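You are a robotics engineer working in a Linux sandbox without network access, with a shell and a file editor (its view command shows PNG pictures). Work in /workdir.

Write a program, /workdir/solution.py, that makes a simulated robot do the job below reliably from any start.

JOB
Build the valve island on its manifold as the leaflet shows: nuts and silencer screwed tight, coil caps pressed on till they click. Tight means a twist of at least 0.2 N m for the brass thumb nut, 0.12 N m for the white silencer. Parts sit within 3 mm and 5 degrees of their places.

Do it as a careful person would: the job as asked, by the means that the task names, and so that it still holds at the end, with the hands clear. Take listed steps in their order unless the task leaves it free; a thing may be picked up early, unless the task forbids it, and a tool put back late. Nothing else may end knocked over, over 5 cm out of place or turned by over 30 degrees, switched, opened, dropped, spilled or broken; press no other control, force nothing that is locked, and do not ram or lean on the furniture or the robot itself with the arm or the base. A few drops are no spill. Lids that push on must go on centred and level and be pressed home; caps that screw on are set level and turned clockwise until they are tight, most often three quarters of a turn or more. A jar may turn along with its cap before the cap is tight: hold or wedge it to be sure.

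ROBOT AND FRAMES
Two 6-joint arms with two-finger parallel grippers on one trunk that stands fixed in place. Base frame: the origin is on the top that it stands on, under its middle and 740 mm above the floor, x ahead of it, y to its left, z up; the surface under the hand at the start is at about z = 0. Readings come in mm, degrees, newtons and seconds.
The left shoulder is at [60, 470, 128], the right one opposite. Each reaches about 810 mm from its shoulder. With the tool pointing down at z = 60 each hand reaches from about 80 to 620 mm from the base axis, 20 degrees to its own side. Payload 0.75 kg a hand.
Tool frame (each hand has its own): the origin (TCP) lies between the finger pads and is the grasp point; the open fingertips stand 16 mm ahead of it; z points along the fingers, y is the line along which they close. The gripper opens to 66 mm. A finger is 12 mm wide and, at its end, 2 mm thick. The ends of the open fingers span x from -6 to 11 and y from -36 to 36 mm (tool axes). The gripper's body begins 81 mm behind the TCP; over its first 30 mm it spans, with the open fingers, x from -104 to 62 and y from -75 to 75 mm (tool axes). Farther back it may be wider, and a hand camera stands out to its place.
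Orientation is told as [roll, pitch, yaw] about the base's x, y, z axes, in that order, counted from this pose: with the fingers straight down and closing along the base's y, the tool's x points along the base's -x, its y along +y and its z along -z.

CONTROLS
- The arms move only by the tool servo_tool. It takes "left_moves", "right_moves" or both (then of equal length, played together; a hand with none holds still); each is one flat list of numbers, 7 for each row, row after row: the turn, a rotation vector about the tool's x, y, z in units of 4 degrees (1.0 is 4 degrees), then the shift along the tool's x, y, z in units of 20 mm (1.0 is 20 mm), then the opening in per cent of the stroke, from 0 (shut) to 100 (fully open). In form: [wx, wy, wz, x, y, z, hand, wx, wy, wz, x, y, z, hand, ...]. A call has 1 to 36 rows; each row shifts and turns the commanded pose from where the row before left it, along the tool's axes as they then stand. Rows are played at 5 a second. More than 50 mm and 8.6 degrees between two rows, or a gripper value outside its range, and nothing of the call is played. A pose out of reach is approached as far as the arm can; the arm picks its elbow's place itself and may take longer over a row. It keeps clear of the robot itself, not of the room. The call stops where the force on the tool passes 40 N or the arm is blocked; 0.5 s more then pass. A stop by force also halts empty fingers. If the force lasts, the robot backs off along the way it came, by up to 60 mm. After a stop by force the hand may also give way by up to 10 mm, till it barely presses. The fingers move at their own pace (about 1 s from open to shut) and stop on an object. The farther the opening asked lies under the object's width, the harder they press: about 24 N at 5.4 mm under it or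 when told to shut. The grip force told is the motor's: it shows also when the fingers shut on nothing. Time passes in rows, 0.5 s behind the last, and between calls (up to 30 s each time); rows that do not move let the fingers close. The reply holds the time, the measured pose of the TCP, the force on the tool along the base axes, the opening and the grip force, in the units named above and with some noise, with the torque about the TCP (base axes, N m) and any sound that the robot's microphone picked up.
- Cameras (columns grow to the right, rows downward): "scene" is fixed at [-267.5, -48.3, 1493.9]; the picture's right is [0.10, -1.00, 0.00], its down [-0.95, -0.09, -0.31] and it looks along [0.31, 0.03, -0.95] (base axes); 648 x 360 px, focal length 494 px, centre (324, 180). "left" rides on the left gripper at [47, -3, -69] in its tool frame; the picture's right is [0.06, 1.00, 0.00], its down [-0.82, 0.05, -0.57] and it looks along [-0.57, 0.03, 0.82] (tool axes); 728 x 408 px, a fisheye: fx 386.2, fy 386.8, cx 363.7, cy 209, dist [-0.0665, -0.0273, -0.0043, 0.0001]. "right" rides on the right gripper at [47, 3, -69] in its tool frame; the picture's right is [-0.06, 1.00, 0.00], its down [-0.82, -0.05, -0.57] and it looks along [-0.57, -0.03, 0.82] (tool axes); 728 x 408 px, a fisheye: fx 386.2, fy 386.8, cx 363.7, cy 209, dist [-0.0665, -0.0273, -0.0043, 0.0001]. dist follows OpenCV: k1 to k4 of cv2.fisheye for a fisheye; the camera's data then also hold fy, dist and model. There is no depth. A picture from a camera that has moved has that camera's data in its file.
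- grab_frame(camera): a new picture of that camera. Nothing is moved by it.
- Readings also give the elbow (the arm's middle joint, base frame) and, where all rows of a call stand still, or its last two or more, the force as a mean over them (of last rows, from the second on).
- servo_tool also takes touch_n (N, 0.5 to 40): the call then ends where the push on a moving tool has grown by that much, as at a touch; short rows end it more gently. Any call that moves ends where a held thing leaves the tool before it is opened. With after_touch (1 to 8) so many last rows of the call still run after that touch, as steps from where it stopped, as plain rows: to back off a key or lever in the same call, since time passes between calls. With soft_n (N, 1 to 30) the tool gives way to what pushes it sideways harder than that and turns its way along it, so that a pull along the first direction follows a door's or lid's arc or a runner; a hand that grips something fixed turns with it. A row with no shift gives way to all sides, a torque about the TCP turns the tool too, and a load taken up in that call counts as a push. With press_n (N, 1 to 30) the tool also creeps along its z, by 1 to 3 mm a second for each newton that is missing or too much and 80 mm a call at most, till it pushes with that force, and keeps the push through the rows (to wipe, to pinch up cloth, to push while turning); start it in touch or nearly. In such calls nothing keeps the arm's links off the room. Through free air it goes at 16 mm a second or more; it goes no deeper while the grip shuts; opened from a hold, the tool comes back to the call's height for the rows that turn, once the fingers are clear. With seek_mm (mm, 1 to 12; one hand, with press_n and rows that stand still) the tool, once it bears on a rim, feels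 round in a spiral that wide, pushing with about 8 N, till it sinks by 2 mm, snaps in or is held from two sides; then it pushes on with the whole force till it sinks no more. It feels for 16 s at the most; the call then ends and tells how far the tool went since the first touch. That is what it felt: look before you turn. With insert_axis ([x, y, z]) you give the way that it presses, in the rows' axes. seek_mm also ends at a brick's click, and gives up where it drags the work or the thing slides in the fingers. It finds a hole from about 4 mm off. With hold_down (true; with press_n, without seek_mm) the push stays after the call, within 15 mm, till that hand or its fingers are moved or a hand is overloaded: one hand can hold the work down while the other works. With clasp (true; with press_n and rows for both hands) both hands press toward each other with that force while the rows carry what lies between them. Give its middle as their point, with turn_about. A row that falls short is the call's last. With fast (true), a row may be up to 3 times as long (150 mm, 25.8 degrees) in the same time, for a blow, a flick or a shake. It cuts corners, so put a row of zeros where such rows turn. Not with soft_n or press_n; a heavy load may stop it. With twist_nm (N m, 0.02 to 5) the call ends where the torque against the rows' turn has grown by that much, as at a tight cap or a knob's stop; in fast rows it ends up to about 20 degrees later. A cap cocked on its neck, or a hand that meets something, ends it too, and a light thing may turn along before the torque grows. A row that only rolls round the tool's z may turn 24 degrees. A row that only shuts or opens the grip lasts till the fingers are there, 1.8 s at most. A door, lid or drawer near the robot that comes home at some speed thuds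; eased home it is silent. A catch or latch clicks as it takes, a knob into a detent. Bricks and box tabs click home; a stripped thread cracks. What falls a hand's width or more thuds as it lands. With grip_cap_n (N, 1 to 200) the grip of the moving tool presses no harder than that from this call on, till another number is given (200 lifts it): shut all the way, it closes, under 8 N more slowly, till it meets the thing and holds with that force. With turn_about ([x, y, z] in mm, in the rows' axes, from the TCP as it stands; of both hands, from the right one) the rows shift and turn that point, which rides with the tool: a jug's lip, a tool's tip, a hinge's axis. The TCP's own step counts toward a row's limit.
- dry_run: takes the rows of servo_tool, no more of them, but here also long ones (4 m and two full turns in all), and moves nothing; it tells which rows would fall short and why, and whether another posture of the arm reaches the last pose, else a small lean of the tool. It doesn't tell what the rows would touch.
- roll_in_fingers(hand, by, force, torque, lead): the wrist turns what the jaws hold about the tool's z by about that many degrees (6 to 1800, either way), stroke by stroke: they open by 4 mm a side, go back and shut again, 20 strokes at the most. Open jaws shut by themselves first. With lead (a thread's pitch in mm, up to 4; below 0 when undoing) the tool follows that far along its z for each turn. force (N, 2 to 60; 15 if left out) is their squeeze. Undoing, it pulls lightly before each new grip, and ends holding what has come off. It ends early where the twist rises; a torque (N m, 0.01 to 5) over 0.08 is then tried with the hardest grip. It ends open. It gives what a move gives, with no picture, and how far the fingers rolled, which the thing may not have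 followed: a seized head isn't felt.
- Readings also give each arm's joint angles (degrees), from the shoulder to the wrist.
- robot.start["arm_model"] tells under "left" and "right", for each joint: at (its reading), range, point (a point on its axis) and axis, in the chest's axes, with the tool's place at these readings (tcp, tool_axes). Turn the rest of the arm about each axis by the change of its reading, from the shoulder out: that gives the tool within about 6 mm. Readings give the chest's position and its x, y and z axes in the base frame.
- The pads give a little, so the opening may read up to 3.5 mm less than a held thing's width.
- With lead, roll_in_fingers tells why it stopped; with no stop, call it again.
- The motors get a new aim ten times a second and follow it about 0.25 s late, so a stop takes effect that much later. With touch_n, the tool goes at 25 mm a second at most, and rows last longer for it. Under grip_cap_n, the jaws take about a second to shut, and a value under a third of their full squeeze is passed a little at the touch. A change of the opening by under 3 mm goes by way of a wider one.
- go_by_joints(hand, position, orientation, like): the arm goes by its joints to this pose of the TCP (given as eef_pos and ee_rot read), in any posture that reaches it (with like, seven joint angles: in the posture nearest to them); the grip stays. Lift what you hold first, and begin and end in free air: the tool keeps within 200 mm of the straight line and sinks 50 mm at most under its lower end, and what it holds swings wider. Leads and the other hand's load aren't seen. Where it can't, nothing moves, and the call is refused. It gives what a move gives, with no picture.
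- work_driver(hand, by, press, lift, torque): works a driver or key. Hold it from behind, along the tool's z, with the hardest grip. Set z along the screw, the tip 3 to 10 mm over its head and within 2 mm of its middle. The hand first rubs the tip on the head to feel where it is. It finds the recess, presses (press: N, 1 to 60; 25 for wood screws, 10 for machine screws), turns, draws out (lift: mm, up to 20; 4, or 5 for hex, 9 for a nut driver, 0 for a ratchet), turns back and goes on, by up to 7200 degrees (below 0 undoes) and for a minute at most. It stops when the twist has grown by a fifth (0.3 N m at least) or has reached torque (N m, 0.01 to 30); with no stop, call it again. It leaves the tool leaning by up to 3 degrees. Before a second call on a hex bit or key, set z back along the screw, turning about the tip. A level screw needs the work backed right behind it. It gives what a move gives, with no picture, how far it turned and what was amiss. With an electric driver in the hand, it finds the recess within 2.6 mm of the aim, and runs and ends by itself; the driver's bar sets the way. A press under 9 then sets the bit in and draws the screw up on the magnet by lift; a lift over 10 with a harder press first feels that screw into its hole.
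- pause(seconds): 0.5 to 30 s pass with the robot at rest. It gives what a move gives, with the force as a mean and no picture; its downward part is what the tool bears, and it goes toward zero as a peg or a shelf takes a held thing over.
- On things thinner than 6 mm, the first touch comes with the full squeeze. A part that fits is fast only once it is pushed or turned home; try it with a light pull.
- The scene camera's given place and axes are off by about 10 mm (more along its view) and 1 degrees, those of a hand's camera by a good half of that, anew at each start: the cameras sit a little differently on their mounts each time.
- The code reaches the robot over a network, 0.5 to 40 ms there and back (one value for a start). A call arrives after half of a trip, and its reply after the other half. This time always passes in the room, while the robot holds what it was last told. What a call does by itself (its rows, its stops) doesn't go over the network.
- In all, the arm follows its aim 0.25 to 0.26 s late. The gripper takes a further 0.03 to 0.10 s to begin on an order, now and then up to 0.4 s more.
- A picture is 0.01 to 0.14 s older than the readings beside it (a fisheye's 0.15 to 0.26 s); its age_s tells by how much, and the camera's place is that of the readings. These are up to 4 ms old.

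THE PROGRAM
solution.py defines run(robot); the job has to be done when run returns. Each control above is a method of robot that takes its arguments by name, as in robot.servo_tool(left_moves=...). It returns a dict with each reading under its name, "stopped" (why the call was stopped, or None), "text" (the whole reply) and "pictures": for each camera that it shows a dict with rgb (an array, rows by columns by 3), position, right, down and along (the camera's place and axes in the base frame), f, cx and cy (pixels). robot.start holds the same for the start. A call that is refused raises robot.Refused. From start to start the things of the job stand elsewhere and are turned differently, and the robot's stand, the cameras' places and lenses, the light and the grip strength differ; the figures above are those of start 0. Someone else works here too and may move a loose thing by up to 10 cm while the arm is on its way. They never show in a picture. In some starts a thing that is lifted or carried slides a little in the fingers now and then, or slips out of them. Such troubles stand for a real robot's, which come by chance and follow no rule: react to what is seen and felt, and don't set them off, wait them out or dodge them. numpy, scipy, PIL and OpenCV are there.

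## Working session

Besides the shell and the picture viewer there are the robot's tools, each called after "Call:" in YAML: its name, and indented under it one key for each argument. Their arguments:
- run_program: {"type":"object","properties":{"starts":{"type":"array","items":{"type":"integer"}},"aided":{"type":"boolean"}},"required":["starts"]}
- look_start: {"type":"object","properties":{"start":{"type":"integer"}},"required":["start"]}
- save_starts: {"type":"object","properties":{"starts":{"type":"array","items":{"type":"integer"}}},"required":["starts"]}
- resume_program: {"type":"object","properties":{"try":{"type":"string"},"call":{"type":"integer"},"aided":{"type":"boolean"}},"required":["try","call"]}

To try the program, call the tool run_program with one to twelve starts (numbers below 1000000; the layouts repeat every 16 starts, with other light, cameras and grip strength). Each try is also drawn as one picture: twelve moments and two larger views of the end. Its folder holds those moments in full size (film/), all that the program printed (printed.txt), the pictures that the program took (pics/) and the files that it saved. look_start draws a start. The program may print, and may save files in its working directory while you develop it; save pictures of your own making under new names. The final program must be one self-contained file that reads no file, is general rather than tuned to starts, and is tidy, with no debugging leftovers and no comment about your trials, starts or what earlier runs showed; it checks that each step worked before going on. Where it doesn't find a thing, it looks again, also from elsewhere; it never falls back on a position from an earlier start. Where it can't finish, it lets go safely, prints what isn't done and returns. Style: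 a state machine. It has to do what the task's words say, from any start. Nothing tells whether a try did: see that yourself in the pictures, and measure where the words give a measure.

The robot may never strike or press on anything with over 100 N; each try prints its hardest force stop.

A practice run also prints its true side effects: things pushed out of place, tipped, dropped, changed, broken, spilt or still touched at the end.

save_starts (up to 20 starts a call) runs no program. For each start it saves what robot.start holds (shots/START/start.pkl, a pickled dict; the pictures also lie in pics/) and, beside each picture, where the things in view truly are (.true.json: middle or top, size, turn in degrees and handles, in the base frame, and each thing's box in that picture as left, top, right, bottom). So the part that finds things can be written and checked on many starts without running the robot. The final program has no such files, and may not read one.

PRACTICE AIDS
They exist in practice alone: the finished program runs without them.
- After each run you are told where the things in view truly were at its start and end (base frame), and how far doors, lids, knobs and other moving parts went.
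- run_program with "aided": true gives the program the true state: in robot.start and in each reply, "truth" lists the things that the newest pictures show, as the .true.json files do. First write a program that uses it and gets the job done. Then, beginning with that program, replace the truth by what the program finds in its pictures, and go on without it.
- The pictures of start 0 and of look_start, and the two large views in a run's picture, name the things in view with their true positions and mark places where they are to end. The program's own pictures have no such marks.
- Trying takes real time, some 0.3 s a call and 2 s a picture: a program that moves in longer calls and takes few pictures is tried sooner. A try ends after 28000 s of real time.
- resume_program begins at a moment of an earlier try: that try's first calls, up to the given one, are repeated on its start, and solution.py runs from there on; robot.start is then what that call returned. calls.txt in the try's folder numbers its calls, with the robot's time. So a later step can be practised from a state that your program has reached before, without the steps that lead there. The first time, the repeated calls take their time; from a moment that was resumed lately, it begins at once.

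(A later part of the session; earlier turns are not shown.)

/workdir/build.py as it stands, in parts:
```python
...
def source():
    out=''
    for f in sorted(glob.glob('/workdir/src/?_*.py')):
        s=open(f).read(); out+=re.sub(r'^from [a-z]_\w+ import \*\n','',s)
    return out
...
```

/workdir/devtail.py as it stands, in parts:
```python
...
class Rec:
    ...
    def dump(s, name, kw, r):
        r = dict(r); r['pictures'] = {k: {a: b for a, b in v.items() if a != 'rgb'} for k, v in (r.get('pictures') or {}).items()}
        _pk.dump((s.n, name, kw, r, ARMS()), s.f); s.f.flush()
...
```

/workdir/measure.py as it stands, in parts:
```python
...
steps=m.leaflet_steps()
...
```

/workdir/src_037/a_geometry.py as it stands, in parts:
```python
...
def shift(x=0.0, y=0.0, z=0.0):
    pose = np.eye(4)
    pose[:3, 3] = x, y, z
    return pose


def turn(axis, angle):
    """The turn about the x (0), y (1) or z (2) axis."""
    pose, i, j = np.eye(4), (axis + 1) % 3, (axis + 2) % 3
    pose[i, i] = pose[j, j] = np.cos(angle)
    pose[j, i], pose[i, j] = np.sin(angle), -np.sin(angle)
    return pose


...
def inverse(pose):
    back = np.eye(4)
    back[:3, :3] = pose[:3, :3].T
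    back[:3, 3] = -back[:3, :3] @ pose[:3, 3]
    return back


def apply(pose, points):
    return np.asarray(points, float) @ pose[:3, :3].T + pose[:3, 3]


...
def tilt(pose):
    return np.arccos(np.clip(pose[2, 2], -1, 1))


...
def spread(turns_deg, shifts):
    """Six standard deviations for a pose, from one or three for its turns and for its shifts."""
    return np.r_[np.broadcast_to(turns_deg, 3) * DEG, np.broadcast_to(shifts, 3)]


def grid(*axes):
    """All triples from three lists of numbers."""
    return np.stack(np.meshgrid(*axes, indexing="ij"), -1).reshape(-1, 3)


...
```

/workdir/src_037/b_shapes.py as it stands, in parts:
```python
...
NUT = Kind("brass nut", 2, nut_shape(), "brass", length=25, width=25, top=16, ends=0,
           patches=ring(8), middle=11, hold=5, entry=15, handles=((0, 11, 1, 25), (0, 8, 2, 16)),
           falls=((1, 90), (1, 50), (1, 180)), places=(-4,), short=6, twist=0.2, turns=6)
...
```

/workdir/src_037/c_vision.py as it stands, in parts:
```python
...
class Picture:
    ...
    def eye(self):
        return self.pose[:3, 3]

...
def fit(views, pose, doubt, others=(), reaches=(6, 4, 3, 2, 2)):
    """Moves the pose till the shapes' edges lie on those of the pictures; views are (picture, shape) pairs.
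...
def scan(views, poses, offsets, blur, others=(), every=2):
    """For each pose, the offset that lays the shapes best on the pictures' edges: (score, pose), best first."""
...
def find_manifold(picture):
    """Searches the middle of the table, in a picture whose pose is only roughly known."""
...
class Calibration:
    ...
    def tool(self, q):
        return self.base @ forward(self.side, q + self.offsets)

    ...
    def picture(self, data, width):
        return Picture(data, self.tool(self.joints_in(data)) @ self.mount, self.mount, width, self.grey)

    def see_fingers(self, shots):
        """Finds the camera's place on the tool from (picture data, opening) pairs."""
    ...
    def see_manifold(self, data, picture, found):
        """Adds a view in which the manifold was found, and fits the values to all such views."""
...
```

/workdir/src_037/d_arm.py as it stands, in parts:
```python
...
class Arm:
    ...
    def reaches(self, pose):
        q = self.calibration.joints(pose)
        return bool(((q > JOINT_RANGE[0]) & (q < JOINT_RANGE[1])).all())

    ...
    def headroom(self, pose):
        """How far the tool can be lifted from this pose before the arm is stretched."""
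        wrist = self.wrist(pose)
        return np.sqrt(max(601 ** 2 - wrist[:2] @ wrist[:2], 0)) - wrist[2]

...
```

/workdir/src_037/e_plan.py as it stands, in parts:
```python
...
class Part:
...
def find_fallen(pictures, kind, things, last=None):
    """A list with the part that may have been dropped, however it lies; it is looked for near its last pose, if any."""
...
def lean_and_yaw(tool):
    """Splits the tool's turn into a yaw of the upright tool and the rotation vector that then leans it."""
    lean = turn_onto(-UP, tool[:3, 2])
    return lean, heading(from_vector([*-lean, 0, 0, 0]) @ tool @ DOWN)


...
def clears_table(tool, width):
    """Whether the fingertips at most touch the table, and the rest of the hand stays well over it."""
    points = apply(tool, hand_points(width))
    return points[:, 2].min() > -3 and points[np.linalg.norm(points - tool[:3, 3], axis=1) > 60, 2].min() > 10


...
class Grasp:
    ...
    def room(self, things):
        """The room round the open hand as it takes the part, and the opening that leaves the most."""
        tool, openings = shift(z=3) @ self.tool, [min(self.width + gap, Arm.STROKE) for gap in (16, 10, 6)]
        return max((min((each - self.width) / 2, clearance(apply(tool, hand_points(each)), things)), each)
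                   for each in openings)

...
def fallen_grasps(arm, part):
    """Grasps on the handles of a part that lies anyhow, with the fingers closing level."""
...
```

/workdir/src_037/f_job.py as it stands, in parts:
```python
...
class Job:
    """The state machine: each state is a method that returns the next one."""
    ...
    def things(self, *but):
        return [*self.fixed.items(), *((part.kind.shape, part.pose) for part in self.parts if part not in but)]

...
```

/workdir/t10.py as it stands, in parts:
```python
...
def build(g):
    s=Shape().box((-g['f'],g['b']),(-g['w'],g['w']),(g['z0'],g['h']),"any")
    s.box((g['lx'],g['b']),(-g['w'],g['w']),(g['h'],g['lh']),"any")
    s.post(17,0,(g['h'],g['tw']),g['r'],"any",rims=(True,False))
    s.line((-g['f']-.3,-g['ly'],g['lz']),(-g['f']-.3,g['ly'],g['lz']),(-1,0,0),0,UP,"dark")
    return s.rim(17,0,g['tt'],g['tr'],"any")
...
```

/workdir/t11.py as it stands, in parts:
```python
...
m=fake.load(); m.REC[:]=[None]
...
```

View /workdir/v/a.png

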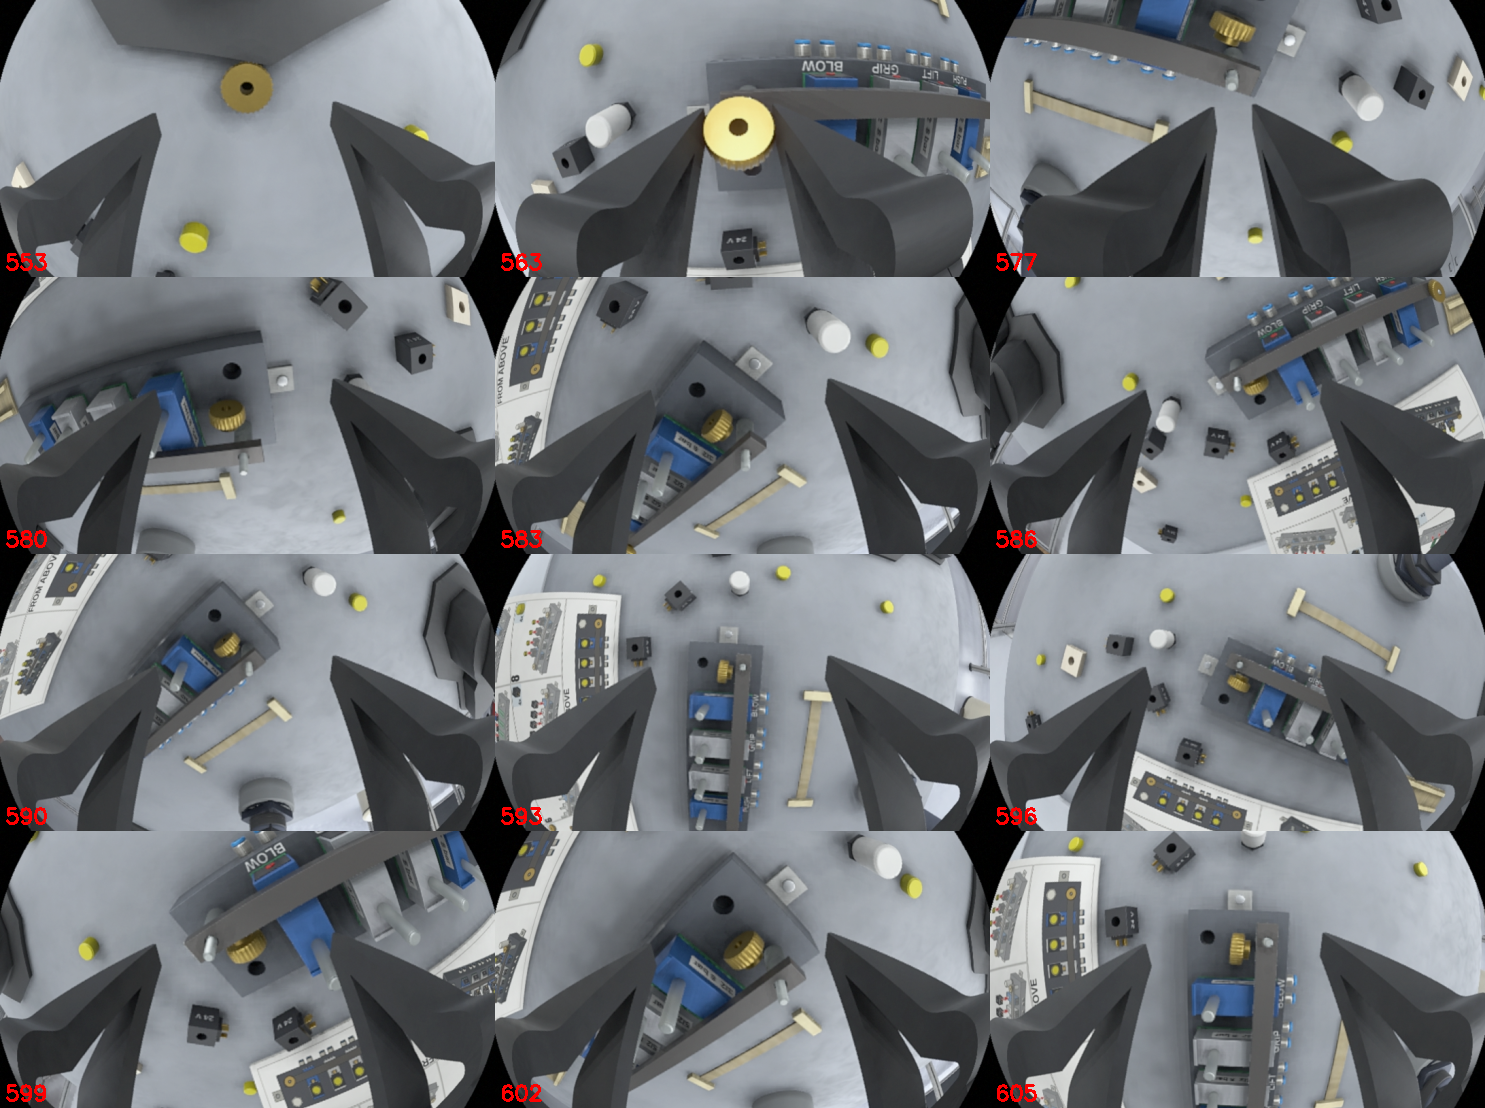

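```bash
cd /workdir; export OMP_NUM_THREADS=1 OPENBLAS_NUM_THREADS=1; (python3 measure.py runs/037_start19[3-9] runs/037_start20* > v/m037.txt 2>&1 &) ; cat t11.py; cat > t71.py <<'E'
"""rebuilds the calibration of a final-build try from its pictures"""
import sys,glob,os,json,pickle,importlib.util,numpy as np,cv2,time,build
src=build.source(); import types; m=types.ModuleType('sol'); sys.modules['sol']=m; exec(compile(src,'sol','exec'),m.__dict__)
np.set_printoptions(precision=2,suppress=True)
S=pickle.load(open(sorted(glob.glob('/workdir/shots/*/start.pkl'))[0],'rb'))
def load(f):
    d=json.load(open(f[:-3]+'json')); d['rgb']=cv2.imread(f)[...,::-1].copy(); return d
def job_of(run):
    job=m.Job(types.SimpleNamespace(start=S))
    for arm in job.arms:
        fs=sorted(glob.glob(f'{run}/pics/*_{arm.side}.png'),key=lambda f:int(os.path.basename(f).split('_')[0]))[1:]; c=arm.calibration
        c.see_fingers([(load(fs[0]),23),(load(fs[1]),66)])
        for f in fs[2:8]:
            d=load(f); p=c.picture(d,66); v=[(p,m.MANIFOLD)]
            if not c.sightings: r=m.find_manifold(p)
            else:
                o=m.steps(20,2); r=m.fit(v,m.scan(v,[m.turn(2,y*m.DEG) for y in m.steps(4,2)],m.grid(o,o,[0]),2,every=3)[0][1],m.spread(3,15),reaches=(12,10,8,6,4,3,2,2))
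            if r.support>.68: c.see_manifold(d,p,r)
    job.fixed={m.ROBOT:job.arms[0].calibration.base,m.MANIFOLD:np.eye(4),m.LEAFLET:m.shift(x=120)@m.LEAFLET_LEAN}
    return job
def pic(job,run,n,width=66):
    f=glob.glob(f'{run}/pics/{n:03d}_*.png')[0]; arm=job.arms['right' in f]; return arm.calibration.picture(load(f),width)
E
cat > t72.py <<'E'
from t71 import *
run='runs/037_start192'; job=job_of(run); job.parts=[m.Part(k,s,mounted=True) for k,s in job.steps[:10]]; job.steps=job.steps[10:]
arm=job.arm=job.arms[1]; p=pic(job,run,563,25); tool=p.pose@m.inverse(arm.calibration.mount)
print('tool',tool[:3,3],m.lean_and_yaw(tool)[0]/m.DEG)
pose=m.shift(*m.apply(tool,m.TIPS)+(4,0,-6)*np.array([0,1,1])); pads=tool@m.shift(4,0,12); v=[(p,m.NUT.shape)]
for a in m.steps(70,10):
    T=pads@m.turn(1,a*m.DEG)@m.inverse(pads)@pose
    s=m.scan(v,[T],m.grid(m.steps(10,.7),[0],m.steps(10,.7))@tool[:3,:3].T,2.5,every=3)[0]; f=m.fit(v,s[1],m.spread(2,1.5))
    print(a,round(s[0],2),round(f.support,2),f.points,f.pose[:3,3],round(m.tilt(f.pose)/m.DEG))
ps=[pic(job,run,n) for n in (599,602,605,608)]; t=time.time()
r=m.find_fallen(ps,m.NUT,job.things(),m.shift(0,-120,40)); print(r[0].pose,time.time()-t); pickle.dump(r[0].pose,open('v/nut192.pkl','wb'))
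part=r[0]; gs=list(m.fallen_grasps(arm,part)); th=job.things()
for g in sorted(gs,key=lambda g:-g.room(th)[0])[:8]: print(g.span,g.tool[:3,2],g.room(th),arm.reaches(g.tool),m.clears_table(g.tool,g.span),arm.headroom(g.tool))
E
python3 t72.py
```

```text
from logs import *
from dev import *
from c_vision import *
import fake,re
m=fake.load(); m.REC[:]=[None]
def job_of(run,call): return m._U(open(glob.glob(f'/workdir/runs/{run}*')[0]+f'/st/{call:04d}.pkl','rb')).load()[0]
def views(run,call,what):
    """pictures of a run with the best fitted pose of that kind, from the trace"""
    job=job_of(run,call); S=shots(run); out={}; n=0
    for l in open(glob.glob(f'/workdir/runs/{run}*')[0]+'/trace.txt'):
        if l.startswith('  #'): n=int(l.split()[0][1:])
        x=re.match(r'\s+fit '+what+r' s([\d.]+) n\d+ at \[([^]]*)\] tilt ([\d.]+)',l)
        if x and n in S and n>=call:
            v=list(map(float,x[2].split())); s=float(x[1])-.05*float(x[3])
            if n not in out or out[n][0]<s:
                h,d,w=S[n]; cal=next(a for a in job.arms if a.side==h).calibration
                out[n]=s,cal.picture(d,w),shift(*v[:3])@turn(2,v[3]*DEG)
    return out
def crop(p,sh,T,c=(0,0,8),s=4,r=150):
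    im=draw(p,[(sh,T)] if sh else [],s); u=(p.project(apply(T,c))*s).astype(int); y=np.clip(u[1]-r,0,408*s-2*r); x=np.clip(u[0]-r,0,728*s-2*r); return im[y:y+2*r,x:x+2*r]
if __name__=='__main__':
    V=views('014_start1',69,'brass nut'); print({k:round(v[0],2) for k,v in V.items()})
    save('a',tile([crop(p,None,T,s=3,r=180) for s,p,T in V.values()][:8],4))
tool [ -18.89 -123.31  115.3 ] [-0.59 15.11  0.  ]
-70 0.55 0.3 120 [ -13.38 -123.23   99.16] 70
-60 0.6 0.27 114 [ -12.25 -123.67   95.41] 60
-50 0.78 0.53 112 [ -13.72 -123.41   97.17] 47
-40 0.83 0.82 117 [ -14.49 -123.55   93.43] 39
-30 0.82 0.67 121 [ -15.64 -123.86   89.33] 30
-20 0.85 0.51 82 [ -17.62 -123.76   86.67] 20
-10 0.84 0.4 89 [ -19.87 -123.79   85.74] 10
0 0.79 0.44 120 [ -22.32 -123.36   85.99] 1
10 0.67 0.37 112 [ -26.16 -123.35   89.82] 9
20 0.61 0.24 100 [ -31.06 -123.37   98.6 ] 19
30 0.63 0.47 125 [ -26.13 -124.08   88.29] 29
40 0.63 0.24 128 [ -28.78 -123.6    92.96] 39
50 0.49 0.28 126 [ -31.3  -123.19  103.42] 50
60 0.42 0.23 142 [ -34.01 -123.76   90.64] 59
70 0.48 0.18 134 [ -36.42 -123.37   98.08] 69
[[   0.06   -0.03    1.    -10.12]
 [   0.98   -0.21   -0.06 -111.9 ]
 [   0.21    0.98    0.01   45.18]
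 [   0.      0.      0.      1.  ]] 1.3220422267913818
25 [ 0.38 -0.02 -0.92] (np.float64(-0.6841908213385777), 35) True True 386.8134454281146
25 [ 0.38 -0.02 -0.92] (np.float64(-0.6841908213385777), 35) True True 386.8134454281146
25 [ 0.26 -0.02 -0.97] (np.float64(-0.9496004395385746), 39) True True 366.8575960287774
25 [ 0.26 -0.02 -0.97] (np.float64(-0.9496004395385746), 39) True True 366.8575960287774
25 [ 0.38 -0.02 -0.92] (np.float64(-1.0102715735654364), 39) True True 382.1035110125354
25 [ 0.38 -0.02 -0.92] (np.float64(-1.0102715735654364), 39) True True 382.1035110125354
25 [-0.13  0.01 -0.99] (np.float64(-1.0484260068198736), 35) True True 334.01322698878914
25 [-0.13  0.01 -0.99] (np.float64(-1.0484260068198736), 35) True True 334.01322698878914
```

```bash
cd /workdir; cat v/m037.txt; cmp solution.py old/final_037.py && echo same; wc -l solution.py src/*.py
```

```text
start193 nutL [ 0.3 -0.1 -0.3] tilt 0.6 s0.74 v6 | nutR [ 0.4  0.1 -0.3] tilt 1.0 s0.63 v6 | sil [ 0.9 -0.3  0.7] tilt 0.5 s0.28 v6
start194 nutL [-0.3 -1.   0.1] tilt 1.6 s0.72 v6 | nutR [ 0.4  0.1 -0.7] tilt 0.2 s0.70 v6 | sil [ 0.3 -0.1  1. ] tilt 0.1 s0.60 v6
start195 nutL [-0.6 -0.  -0.5] tilt 1.4 s0.90 v6 | nutR [-0.2 -0.  -0.4] tilt 0.8 s0.88 v6 | sil [0.2 0.1 1.2] tilt 0.2 s0.71 v6
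start196 nutL [-0.3 -1.   0.8] tilt 1.5 s0.76 v6 | nutR [ 0.1  0.1 -0.9] tilt 0.9 s0.90 v6 | sil [ 0.2 -0.3  0.9] tilt 0.2 s0.82 v6
start197 nutL [-0.2 -0.4 -0.2] tilt 1.5 s0.86 v6 | nutR [ 1.  1. -1.] tilt 1.8 s0.74 v6 | sil [0.6 0.6 1.2] tilt 0.9 s0.69 v6
same
  2121 solution.py
   159 src/a_geometry.py
   382 src/b_shapes.py
   422 src/c_vision.py
   209 src/d_arm.py
   343 src/e_plan.py
   611 src/f_job.py
  4247 total
```

```bash
cd /workdir; cat src/f_job.py | sed -n 1,330p
```

```text
from e_plan import *


# -------------------------------------------------------------------------------------------------- the job

# Poses of the right tool in the base frame (x, y, z, yaw and pitch in degrees); the left one's are mirrored.
PARK = (270, -410, 270, 0, 10)
FINGER_VIEW = (250, -250, 220, 0, 25)
FIRST_VIEWS = [(300, -120, 240, 15, 10), (250, -70, 250, 0, 10), (240, -110, 290, 30, 10),
               (220, -140, 330, 10, 10), (330, -130, 230, 40, 0), (300, -220, 280, 80, 15)]
SURVEY_VIEWS = [(220, -140, 340, -90, 30), (300, -420, 300, -90, 30), (340, -380, 300, -30, 15),
                (300, -300, 300, 60, 15), (300, -300, 300, 120, 15), (240, -110, 290, 30, 10)]
AMPLE = 14.0


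class Job:
    """The state machine: each state is a method that returns the next one."""

    PATIENCE = 60  # How many states one step of the leaflet may take.

    def __init__(self, robot):
        self.robot = robot
        self.arms = [Arm(robot, side) for side in SHOULDERS]
        self.steps, self.parts, self.fixed, self.bare = leaflet_steps(), [], {}, BareTable()
        self.shunned, self.lost = {kind: [] for kind in KINDS}, set()
        self.arm, self.part, self.grasp, self.grip, self.spot, self.seat = None, None, None, None, None, None
        self.effort, self.rounds, self.calibrated = 0, 0, False

    def run(self, state):
        while state and self.effort < self.PATIENCE:
            self.effort += 1
            try:
                state = state()
            except Exception as trouble:  # Whatever it was, the hand must be freed safely.
                print(f"Trouble: {trouble}")
                state = self.recover
        self.finish()

    # -- moving and looking

    def things(self, *but):
        return [*self.fixed.items(), *((part.kind.shape, part.pose) for part in self.parts if part not in but)]

    def holds(self):
        return (self.grip is not None and self.arm.opening == 0
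                and max(self.grasp.span - 4, 1) < self.arm.width < self.grasp.width + 4)

    def view_pose(self, arm, view):
        x, y, z, yaw, pitch = view
        sign = -1 if arm.side == "left" else 1
        return arm.calibration.base @ tool_pose((x, sign * y, z), sign * yaw * DEG, pitch * DEG)

    def use(self, arm):
        """Makes this the working arm, with the other one out of its way."""
        if self.arm not in (None, arm):
            self.travel(self.view_pose(self.arm, PARK))
        self.arm = arm

    def travel(self, goal, opening=Arm.STROKE, floor=80):
        """Goes to the goal: low and slowly with a part, else over the floor and with the fingers set on the way."""
        arm = self.arm
        if not arm.aim_known:
            arm.name_aim()
        if self.grip is None:
            poses = route(arm, goal, hand_points(opening)[::2], self.things(), floor, step=30)
            arm.opening = min(arm.opening, opening)
            arm.follow(straight_way(arm.meant, poses[0], 15))
            arm.opening, rise = opening, []
        else:
            points = np.r_[hand_points(self.grasp.span)[::2], apply(inverse(self.grip), self.part.kind.points)]
            poses = route(arm, goal, points, self.things(self.part), floor=24, step=18)
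            rise = straight_way(arm.meant, poses[0], 12)
        arm.follow(rise + poses[1:] + straight_way(poses[-1], goal, 15), learn=0.5)

    def hand_room(self, pose):
        """The room round the open hand at this pose, up to what is ample; below zero if the pose is out of reach."""
        return clearance(apply(pose, hand_points(Arm.STROKE)), self.things(), AMPLE) if self.arm.reaches(pose) else -1

    def gaze(self, point, yaw, pitch, distance, low=0.2):
        """The tool's pose that has this point so far under the picture's middle; 0.2 is between the open fingers."""
        pose = tool_pose((0, 0, 0), yaw, pitch)
        return shift(*point - apply(pose @ self.arm.calibration.mount, (0, low * distance, distance))) @ pose

    def look_at(self, point, distance, yaws, pitches=(0, -15, 15, -30), low=0.2):
        """A list with a picture of the point, taken along the first of these yaws that the arm can manage."""
        for yaw, pitch, farther in itertools.product(yaws, pitches, (0, 50, -30)):
            pose = self.gaze(point, yaw, pitch * DEG, distance + farther, low)
            if self.hand_room(pose) == AMPLE and self.arm.headroom(pose) > 10:
                with suppress(Trouble):
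                    self.travel(pose)
                    return [self.arm.look()]
        return []

    def look_across(self, pose):
        """Pictures of the whole bar from both its sides."""
        return [picture for side in (-90, 90) for picture in self.look_at(
            pose[:3, 3], 200, heading(pose) + (side + np.array([0, 25, -25, 50, -50])) * DEG, low=-0.25)]

    # -- getting to know the arms and the table

    def calibrate(self):
        for arm in self.arms:
            self.use(arm)
            self.travel(self.view_pose(arm, PARK))
        for arm in self.arms:
            self.use(arm)
            self.fixed = {ROBOT: arm.calibration.base}
            self.find_fingers()
            self.find_world()
            self.travel(self.view_pose(arm, PARK))
            self.arm = None
        self.fixed[ROBOT], self.calibrated = self.arms[0].calibration.base, True
        return self.survey

    def find_fingers(self):
        arm = self.arm
        for view in (FINGER_VIEW, *SURVEY_VIEWS):
            self.travel(self.view_pose(arm, view))
            shots = []
            for opening in (23, Arm.STROKE):
                arm.grip(opening)
                arm.look()
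                shots.append((arm.data, arm.width))
            if arm.calibration.see_fingers(shots):
                return
        raise Trouble(f"the {arm.side} camera does not show the fingers")

    def find_world(self):
        arm, calibration = self.arm, self.arm.calibration
        for view in FIRST_VIEWS:
            self.travel(self.view_pose(arm, view))
            picture = arm.look()
            found = find_manifold(picture)
            if found.support > 0.68:
                break
        else:
            raise Trouble("the manifold was not found")
        calibration.see_manifold(arm.data, picture, found)
        self.fixed = {ROBOT: calibration.base, MANIFOLD: np.eye(4), LEAFLET: shift(x=120) @ LEAFLET_LEAN}
        sign = 1 if arm.side == "left" else -1
        for yaw, pitch, distance in ((70, 0, 225), (0, 5, 195), (-60, 10, 215), (20, -15, 200), (120, 15, 215)):
            for y in range(40, 140, 10):
                pose = self.gaze(np.array([0, sign * y, DECK]), -sign * yaw * DEG, pitch * DEG, distance)
                if arm.reaches(shift(z=15) @ pose) and self.hand_room(pose) == AMPLE:
                    self.travel(pose)
                    self.see_manifold(arm.look())
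                    break
        if len(calibration.sightings) < 4:
            raise Trouble(f"the {arm.side} arm could not be calibrated")

    def see_manifold(self, picture):
        views, offsets = [(picture, MANIFOLD)], steps(20, 2)
        start = scan(views, [turn(2, yaw * DEG) for yaw in steps(4, 2)], grid(offsets, offsets, [0]), 2, every=3)[0][1]
        found = fit(views, start, spread(3, 15), reaches=(12, 10, 8, 6, 4, 3, 2, 2))
        if found.support > 0.65:
            self.arm.calibration.see_manifold(self.arm.data, picture, found)

    def look_around(self):
        """Pictures of the whole table, each time from other places."""
        pictures, aside = [], np.array([25, -20, -15, 20, 0]) * (0, 1, -1)[self.rounds % 3]
        self.rounds += 1
        for arm in sorted(self.arms, key=lambda arm: arm is not self.arm):
            self.use(arm)
            shots = []
            for view in SURVEY_VIEWS:
                if arm.reaches(self.view_pose(arm, view + aside)):
                    self.travel(self.view_pose(arm, view + aside))
                    shots.append(arm.look())
            table = grid(np.arange(-400, 130, 20), steps(560, 20), [0])
            arm.calibration.grey = np.median(np.concatenate(
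                [colours[seen] * shot.grey for shot in shots for colours, seen in [shot.colours(table)]]), axis=0)
            for shot in shots:
                shot.grey = arm.calibration.grey
                self.bare.add(shot)
            pictures += shots
        return pictures

    def missing(self, kind):
        return kind.count - sum(part.kind is kind for part in self.parts)

    def survey(self):
        """Looks over the table for the parts that are not known, and once more for those that did not show."""
        pictures = []
        for least in (0.55, 0.42):
            pictures += self.look_around()
            self.fixed[LEAFLET] = find_leaflet(pictures)
            for kind in filter(self.missing, KINDS):
                if kind in self.lost:
                    self.parts += find_fallen(pictures, kind, self.things())
                self.parts += find_parts(pictures, kind, self.missing(kind), self.things(), least, self.shunned[kind])
            if not any(map(self.missing, KINDS)):
                break
        self.fixed[BAR_REST] = find_bar_rest(pictures)
        for kind in filter(self.missing, KINDS):
            self.shunned[kind].clear()
        return self.choose

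    # -- one part after another

    def choose(self):
        """Picks the part for the next step and a way to take it; it goes by way of the table if it must."""
        if not self.steps:
            return None
        kind, seat = self.steps[0]
        candidates = [part for part in self.parts if part.kind is kind and not part.mounted]
        if not candidates:
            self.lost.add(kind)
            self.effort += 10
            return self.survey
        for grasp in self.options(candidates, seat):
            direct = grasp.part.kind is kind and fits_directly(grasp, seat, self.things(grasp.part))
            spot = None if direct else self.relay_spot(grasp)
            if direct or spot is not None:
                self.part, self.grasp, self.spot, self.seat = grasp.part, grasp, spot, None
                return self.approach
        self.part = candidates[self.effort % len(candidates)]
        self.effort += 6
        raise Trouble(f"no {kind.name} can be taken")

    def options(self, candidates, seat):
        """The grasps to try: on a dropped part first, plain ones before awkward ones, last on a part in the way."""
        def worth(grasp):
            longer = 20 * detour(grasp, seat, self.things(grasp.part)) + apart(grasp.part.pose, seat) / 200
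            return grasp.score - longer + 3 * (grasp.part is self.part)

        for dropped, (awkward, margin) in itertools.product((True, False), ((False, 7), (True, 7), (True, 3))):
            found = [grasp for part in candidates if part.dropped == dropped
                     for grasp in grasps(self.arms, part, self.things(part), awkward=awkward)]
            found.sort(key=worth, reverse=True)
            yield from itertools.islice((grasp for grasp in found if grasp.arm.admits(grasp.tool, margin)), 6)
        for part, other in itertools.product(candidates, self.parts):
            if not other.mounted and other.kind is not part.kind and apart(part.pose, other.pose) < 200:
                without_other = grasps(self.arms, part, self.things(part, other))
                if len(without_other) > len(grasps(self.arms, part, self.things(part))):
                    yield from grasps(self.arms, other, self.things(other))[:4]

    def relay_spot(self, grasp):
        """A pose in which the arm can lay the part down, and from which there is a shorter way to its seat."""
        kind, things = grasp.part.kind, self.things(grasp.part)
        seat = next(seat for each, seat in self.steps if each is kind)
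        now = max(1, detour(grasp, seat, things))
        taker = min(self.arms, key=lambda arm: arm.radius(seat[:3, 3])) if now == 1 else grasp.arm
        spots = drag_spots(grasp, things) if grasp.drags else table_spots(grasp, taker, seat, things, self.bare)
        if kind is BAR and not grasp.drags:
            spots = itertools.chain(rest_spots(grasp, self.fixed[BAR_REST], things), spots)
        for pose in itertools.islice(spots, 60 if now == 1 else 12):
            onward = grasps(self.arms if kind is BAR else [taker], Part(kind, pose), things, ())
            if any(each.score > 2.5 - now and detour(each, seat, things) < now for each in onward):
                return pose
        return None

    def approach(self):
        """Looks at the part and its neighbours from just above."""
        part, grasp, kind = self.part, self.grasp, self.part.kind
        self.use(grasp.arm)
        tool, pictures = grasp.tool, self.look_across(part.pose) if kind is BAR else []
        part.tried.append(tool)
        views = (shift(z=15) @ tool @ shift(x=back, z=-lift) for lift in range(30, 150, 10) for back in (20, 10, 0))
        goal = max(views, key=self.hand_room)
        if self.hand_room(goal) > 3:
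            self.travel(goal)
            pictures.append(self.arm.look())
        else:
            yaws = lean_and_yaw(tool)[1] + np.array([0, 50, -50, 100, -100]) * DEG
            pictures += self.look_at(part.pose[:3, 3], 170, yaws)
        if not pictures:
            raise Trouble(f"there is no view of the {kind.name}")
        found = identify(pictures, kind, part.pose, self.things(part))
        if found.support > 0.5:
            part.pose = found.pose
        elif not part.confirmed:
            return self.search
        part.confirmed = False
        for other in self.parts:
            if other is not part and not other.mounted and other.kind is not BAR and apart(other.pose, part.pose) < 70:
                found = examine(pictures, other.kind, other.pose, self.things(other))
                other.pose = found.pose if found.support > 0.65 and found.points > 60 else other.pose
        self.bare.add(pictures[-1])
        new = grasp.tool
        if (apart(new, tool) < 15 and new[:3, 0] @ tool[:3, 0] > np.cos(15 * DEG) and self.arm.reaches(new)
                and grasp.room(self.things(part))[0] > 0.8):
            return self.pick
        part.tried.pop()
        return self.choose

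    def pick(self):
        arm, part, kind = self.arm, self.part, self.part.kind
        tool = self.grasp.tool
        over = shift(z=self.grasp.depth + 5) @ tool
        arm.state_aim()
        self.travel(shift(z=13) @ over, self.grasp.room(self.things(part))[1], floor=0)
        arm.land(over, 1.2, tries=3)
        with suppress(FellShort):
            arm.sink(tool)
        if arm.pose[2, 3] - tool[2, 3] > 7:
            part.dropped = True
            raise Trouble(f"the fingers cannot get down beside the {kind.name}")
        arm.grip(0, rows=4, aim=arm.relaxed(), grip_cap_n=200)
        # The fingers centre and straighten the part; only its place along and up them is left as it was.
        off = to_vector(inverse(arm.pose) @ part.pose @ self.grasp.grip) * (0, 1, 0, 1, 0, 1)
        self.grip = self.grasp.grip @ inverse(from_vector(off))
        if not self.holds():
            raise Trouble(f"the fingers missed the {kind.name}")
        part.tried.clear()
        if self.grasp.drags:
            return self.drag
        arm.lift(25)
        return self.mount if self.spot is None else self.put_down

    def see_held(self, picture):
        """Finds how the part sits in the fingers, where it may have slid or tipped."""
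        if not self.holds():
            raise Trouble(f"the {self.part.kind.name} has left the fingers")
        kind, tool = self.part.kind, picture.pose @ inverse(self.arm.calibration.mount)
        views, pose, pads = [(picture, kind.shape)], tool @ inverse(self.grip), tool @ shift(4, 0, 12)
        tipped = [pads @ turn(1, angle * DEG) @ inverse(pads) @ pose for angle in steps(10, 2 if kind is BAR else 5)]
        starts = scan(views, tipped, grid(steps(7, 0.7), [0], steps(7, 0.7)) @ tool[:3, :3].T, 2.5, every=3)
        fits = [fit(views, start, spread(0.6, 1.5)) for start in (pose, starts[0][1], starts[1][1])]
        found = max(fits, key=lambda each: each.support + 0.06 * (each is fits[0]))
        self.grip = inverse(found.pose) @ tool
        return found

    def see_island(self, picture, others):
        island = Group([(MANIFOLD, np.eye(4))] + [(part.kind.shape, part.pose) for part in self.parts if part.mounted])
        near = fit([(picture, island)], np.eye(4), spread(0.1, (0.6, 0.6, 0.3)), others, reaches=(5, 4, 3, 2, 2))
        far = fit([(picture, island)], np.eye(4), spread(0.3, 3), others, reaches=(14, 12, 10, 8, 6, 4, 3, 2, 2))
        return far if far.support > near.support + 0.06 else near

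    def let_go(self):
        arm = self.arm
```

```bash
cd /workdir; cat src/f_job.py | sed -n 330,620p
```

```text
        arm = self.arm
        self.part.pose, self.grip = standing(arm.pose @ inverse(self.grip)), None
        arm.play([arm.relaxed()])
        arm.grip(arm.width + 9)

    def back_off(self):
        self.arm.lift(self.grasp.depth + 12)

    def drag(self):
        """Lifts the bar's end a little and draws it to where the middle is free."""
        for pose, height in ((standing(self.part.pose), 6), (self.spot, 6), (self.spot, 0)):
            self.arm.glide(shift(z=height) @ pose @ self.grip, 4)
        self.let_go()
        self.back_off()
        return self.search

    def put_down(self):
        arm = self.arm
        self.travel(shift(z=25) @ self.spot @ self.grip)
        self.see_held(arm.look())
        arm.glide(shift(z=-1.5) @ self.spot @ self.grip, 4)
        self.let_go()
        self.part.pose[2, 3] = self.spot[2, 3]
        self.back_off()
        return self.search if self.part.dropped else self.choose

    def aim_at_seat(self):
        """Looks at the held part and the island; returns the tool's pose that puts the part on its seat."""
        picture = self.arm.look()
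        held = self.see_held(picture)
        return self.see_island(picture, [(self.part.kind.shape, held.pose)]).pose @ self.seat @ self.grip

    def lower(self, goal):
        """Lowers the held part to the goal in stages, till it bears on something."""
        arm = self.arm
        for height in [*np.arange(arm.meant[2, 3] - goal[2, 3] - 7, 0, -8), -2]:
            arm.glide(shift(z=height) @ goal, 3.6)
            if arm.pose[2, 3] - goal[2, 3] - height > 3.5:
                return

    def mount(self):
        """Lowers the held part onto its seat, and feels for the way in where it meets a rim."""
        arm, part, kind = self.arm, self.part, self.part.kind
        self.seat = best_seat(arm, kind, self.grip, self.steps[0][1], self.things(part))[1]
        self.travel(shift(z=kind.entry + 15) @ self.seat @ self.grip)
        arm.sounds, part.turns = "", 0.0

        def stuck():
            return arm.pose[2, 3] - goal[2, 3] > kind.short + 2.5

        for _ in range(3):
            goal = self.aim_at_seat()
            arm.land(shift(z=kind.entry + 2.5) @ goal, 0.7)
            self.lower(goal)
            if stuck():
                goal = self.aim_at_seat()
            if stuck() and apart(arm.pose, goal) < 3 and arm.seek() and stuck():
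                self.lower(shift(*(arm.pose - goal)[:2, 3]) @ goal)
            if not stuck():
                break
            arm.lift(goal[2, 3] + kind.entry + 12 - arm.meant[2, 3])
        else:
            raise Trouble(f"the {kind.name} does not go on")
        part.fast = kind is CAP and self.push_home(12)
        self.let_go()
        if kind.twist:
            return self.screw
        self.back_off()
        return self.check

    def push_home(self, force):
        """Pushes down step by step, up to that force; tells whether the cap has clicked."""
        arm = self.arm
        for _ in range(6):
            if "snap" not in arm.sounds and arm.push < force:
                arm.glide(shift(z=-4) @ arm.meant, 2)
        return "snap" in arm.sounds

    def take_for_turning(self, angle):
        """Takes the round part on its seat anew, upright and with the last joint at this angle."""
        arm, kind = self.arm, self.part.kind
        pose = turning_pose(arm, kind, shift(z=2) @ self.seat) @ turn(2, angle) @ shift(x=-1.5)
        arm.grip(kind.width + 12)
        if np.linalg.norm((arm.meant - pose)[:3, 3]) > 4 or tilt(arm.meant @ DOWN) > 2 * DEG:
            arm.glide(shift(z=4) @ pose @ turn(2, arm.goal[5] - angle), 3)
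        arm.roll_to(angle)
        if apart(arm.pose, pose) > 1.5 or abs(arm.pose[2, 3] - pose[2, 3]) > 2.2:
            arm.land(pose, 1.3, tries=2)
        arm.grip(0, grip_cap_n=kind.squeeze)
        if abs(arm.width - kind.width) > 4:
            raise Trouble(f"the fingers missed the {kind.name}")

    def roll(self, angle, **options):
        """Rolls the last joint with the gripped part, and keeps count of its turns."""
        before = self.arm.q[5]
        try:
            self.arm.roll_to(angle, step=12 * DEG, **options)
        finally:
            self.part.turns += (self.arm.q[5] - before) / (2 * np.pi)

    def screw(self):
        """Turns the part down stroke by stroke, till the twist rises."""
        self.effort += 2
        with suppress(Seated):
            for _ in range(18):
                self.take_for_turning(-145 * DEG)
                self.roll(125 * DEG, twist_nm=0.1)
                if self.arm.twist > 0.14:
                    break
            else:
                return self.reverse
        return self.tighten

    def tighten(self):
        """Turns on by small steps, till the wrist feels well over the twist that makes the part tight."""
        arm, kind, twist = self.arm, self.part.kind, 0.0
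        ample = 1.25 * kind.twist + 0.07
        for _ in range(3):
            self.take_for_turning(np.clip(arm.goal[5], -145 * DEG, 90 * DEG))
            start, last = arm.pose, arm.goal[5] + 50 * DEG
            while twist < ample and arm.goal[5] < last and apart(arm.pose, start) < 4.5:
                self.roll(arm.goal[5] + 3.5 * DEG)
                twist = max(twist, arm.twist)
            if not 0.14 < twist < ample:
                break
        arm.grip(kind.width + 12)
        if twist < kind.twist + 0.05:
            return self.screw
        if self.part.turns < kind.turns - 0.5:
            return self.unscrew
        self.part.fast = True
        self.back_off()
        return self.check

    def press(self):
        """Pushes on a cap's top with the shut fingers."""
        arm = self.arm
        top = shift(*self.seat[:3, 3] + CAP.top * UP - arm.meant[:3, 3]) @ arm.meant @ shift(*-TIPS)
        arm.glide(shift(z=14) @ top)
        arm.grip(0, grip_cap_n=200)
        arm.land(shift(z=8) @ top, 1.0)
        arm.glide(shift(z=-3) @ top, 2)
        self.part.fast = self.push_home(18) or arm.push > 15
        arm.lift(22)
        arm.grip(CAP.width + 8)
        return self.check

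    def see_seated(self, pictures):
        """The part's pose on the island if the pictures together show it over its seat, else None."""
        kind, seat, others = self.part.kind, self.seat, self.things(self.part)
        views = [(picture, kind.shape) for picture in pictures]
        start = scan(views, [seat], grid(steps(3, 0.75), steps(3, 0.75), steps(8, 0.75)), 2, others)[0][1]
        fits = [fit(views, pose, spread(1, 1), others) for pose in (seat, start)]
        found = max(fits, key=lambda each: each.support + 0.05 * (each is fits[0]))
        off = to_vector(inverse(seat) @ found.pose)
        low_enough = abs(off[5]) < 2.4 or kind.twist or kind is CAP
        centred = np.hypot(*off[3:5]) < 2.4 and np.linalg.norm(off[:3]) < 4 * DEG
        return found.pose if found.support > 0.47 and centred and low_enough else None

    def check(self):
        """Looks whether the part sits on its seat; in doubt, or after a drop, also from other sides."""
        part, kind, seat = self.part, self.part.kind, self.seat
        pictures, yaw, top = [], heading(self.arm.meant @ DOWN), apply(seat, kind.top * UP)
        for swings in ((), (30, -30, 0), (-70, 70, -45, 45)):
            for picture in self.look_at(top, 170, yaw + np.array(swings) * DEG) if swings else [self.arm.look()]:
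                picture.pose = inverse(self.see_island(picture, [(kind.shape, seat)]).pose) @ picture.pose
                pictures.append(picture)
            pose = self.see_seated(pictures)
            rise = pose[2, 3] - seat[2, 3] if part.fast and pose is not None else 0
            if pose is not None and abs(rise) < 2.4 and (swings or not part.dropped):
                break
        jammed = rise > 3.5
        if pose is None and not part.fast or jammed and kind is CAP:
            print(f"The {kind.name} does not sit on its seat.")
            part.dropped, part.fast = True, False
            return self.search
        if jammed or not part.fast and (kind.twist or kind is CAP):
            part.pose = pose
            self.travel(shift(z=30) @ turning_pose(self.arm, kind, seat), kind.width + 12, floor=0)
            return self.unscrew if jammed else self.screw if kind.twist else self.press
        part.pose = seat if pose is None else shift(*pose[:2, 3], seat[2, 3]) @ turn(2, heading(pose))
        part.mounted = True
        self.steps.pop(0)
        self.part, self.seat, self.effort = None, None, 0
        return self.choose

    # -- when something has gone wrong

    def search(self):
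        """Looks from four sides round the place where the part was last, and again from nearer if it has fallen far."""
        part, kind, self.seat = self.part, self.part.kind, None
        place, scale = apply(part.pose, kind.middle * UP), 0.75 if part.confirmed else 1
        self.use(min(self.arms, key=lambda arm: arm.radius(place)))
        line = np.arctan2(*(place - self.arm.shoulder)[1::-1])
        pictures = self.look_across(part.pose) if kind is BAR else []
        for swing, pitch, distance in ((-85, 0, 220), (85, 0, 220), (40, 25, 290), (-30, 25, 290)):
            yaws, pitches = line + swing * DEG * np.array([1, 0.6, 0.3]), pitch + np.array([0, -15, 15, -30])
            pictures += self.look_at(place, scale * distance, yaws, pitches, low=-0.1)
        self.parts.remove(part)
        if part.dropped:
            again = find_fallen(pictures, kind, self.things(), part.pose)
        elif (found := identify(pictures, kind, part.pose, self.things())).support > 0.55:
            again = [Part(kind, found.pose)]
        else:
            again = find_parts(pictures, kind, 1, self.things(), 0.55, near=part.pose)
        if not again or len(part.tried) > 4:
            self.shunned[kind].append(part.pose)
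            self.lost |= {kind} if part.dropped else set()
            self.part, self.effort = None, self.effort + 5
            return self.survey
        part.pose, part.confirmed = again[0].pose, True
        self.parts.append(part)
        fell_far = part.dropped and np.linalg.norm(apply(part.pose, kind.middle * UP) - place) > 30
        return self.search if fell_far else self.choose

    def unscrew(self):
        """A part that binds before it is down may sit askew on its thread; it is turned free and set on anew."""
        arm, part, kind = self.arm, self.part, self.part.kind
        print(f"The {kind.name} binds before it is down.")
        part.fast, self.effort = False, self.effort + 4
        for _ in range(20):
            self.take_for_turning(125 * DEG)
            self.roll(-145 * DEG)
            if part.turns < 0:
                low = arm.pose
                with suppress(Trouble):  # The fingers slide off a part that is still on its thread.
                    arm.lift(22)
                if arm.pose[2, 3] > low[2, 3] + 14 and arm.width > kind.width - 4:
                    self.grip = inverse(shift(z=kind.short) @ self.seat) @ low
                    return self.mount
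                arm.play([arm.relaxed()])
        raise Trouble(f"the {kind.name} does not come off")

    def reverse(self):
        """A part that spins without ever taking the thread is upside down; it is taken off to be turned over."""
        part, kind = self.part, self.part.kind
        print(f"The {kind.name} does not take the thread.")
        self.arm.grip(kind.width + 12)
        self.back_off()
        part.pose, self.seat = self.seat @ about(kind.top / 2 * UP, DOWN), None
        part.dropped = part.confirmed = True
        return self.choose

    def recover(self):
        """Frees the hand after a trouble, and takes up the work from what can be seen."""
        arm, part = self.arm, self.part
        if self.grip is not None or self.seat is not None:
            part.dropped = True
        if self.holds():
            arm.lift(part.kind.entry + 15 if self.seat is not None else 10)
            spot = self.relay_spot(self.grasp)
            self.spot, self.seat = part.pose if spot is None else spot, None
            return self.put_down
        if self.grip is not None:
            last, self.grip = arm.pose @ inverse(self.grip), None
            over_seat = self.seat is not None and apart(last, self.seat) < 5
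            part.pose = level(last) if over_seat else shift(z=-last[2, 3]) @ level(last)
        arm.grip(max(arm.width + 8, arm.opening))
        with suppress(FellShort):
            arm.lift(np.clip(200 - arm.pose[2, 3], 0, 40))
        if not self.calibrated:
            self.effort += 15
            return self.calibrate
        if part is None:
            return self.survey
        return self.check if self.seat is not None and apart(part.pose, self.seat) < 5 else self.search

    def finish(self):
        """Lets go of what is still held, parks the arms and tells what is left."""
        try:
            if self.holds():
                self.recover()()
            self.travel(self.view_pose(self.arm, PARK))
        except (Trouble, self.robot.Refused) as trouble:
            print(f"Trouble: {trouble}")
        left = ", ".join(kind.name for kind, _ in self.steps)
        print(f"Not done: {left}" if left else "The valve island is built.")


def run(robot):
    job = Job(robot)
    job.run(job.calibrate)
```

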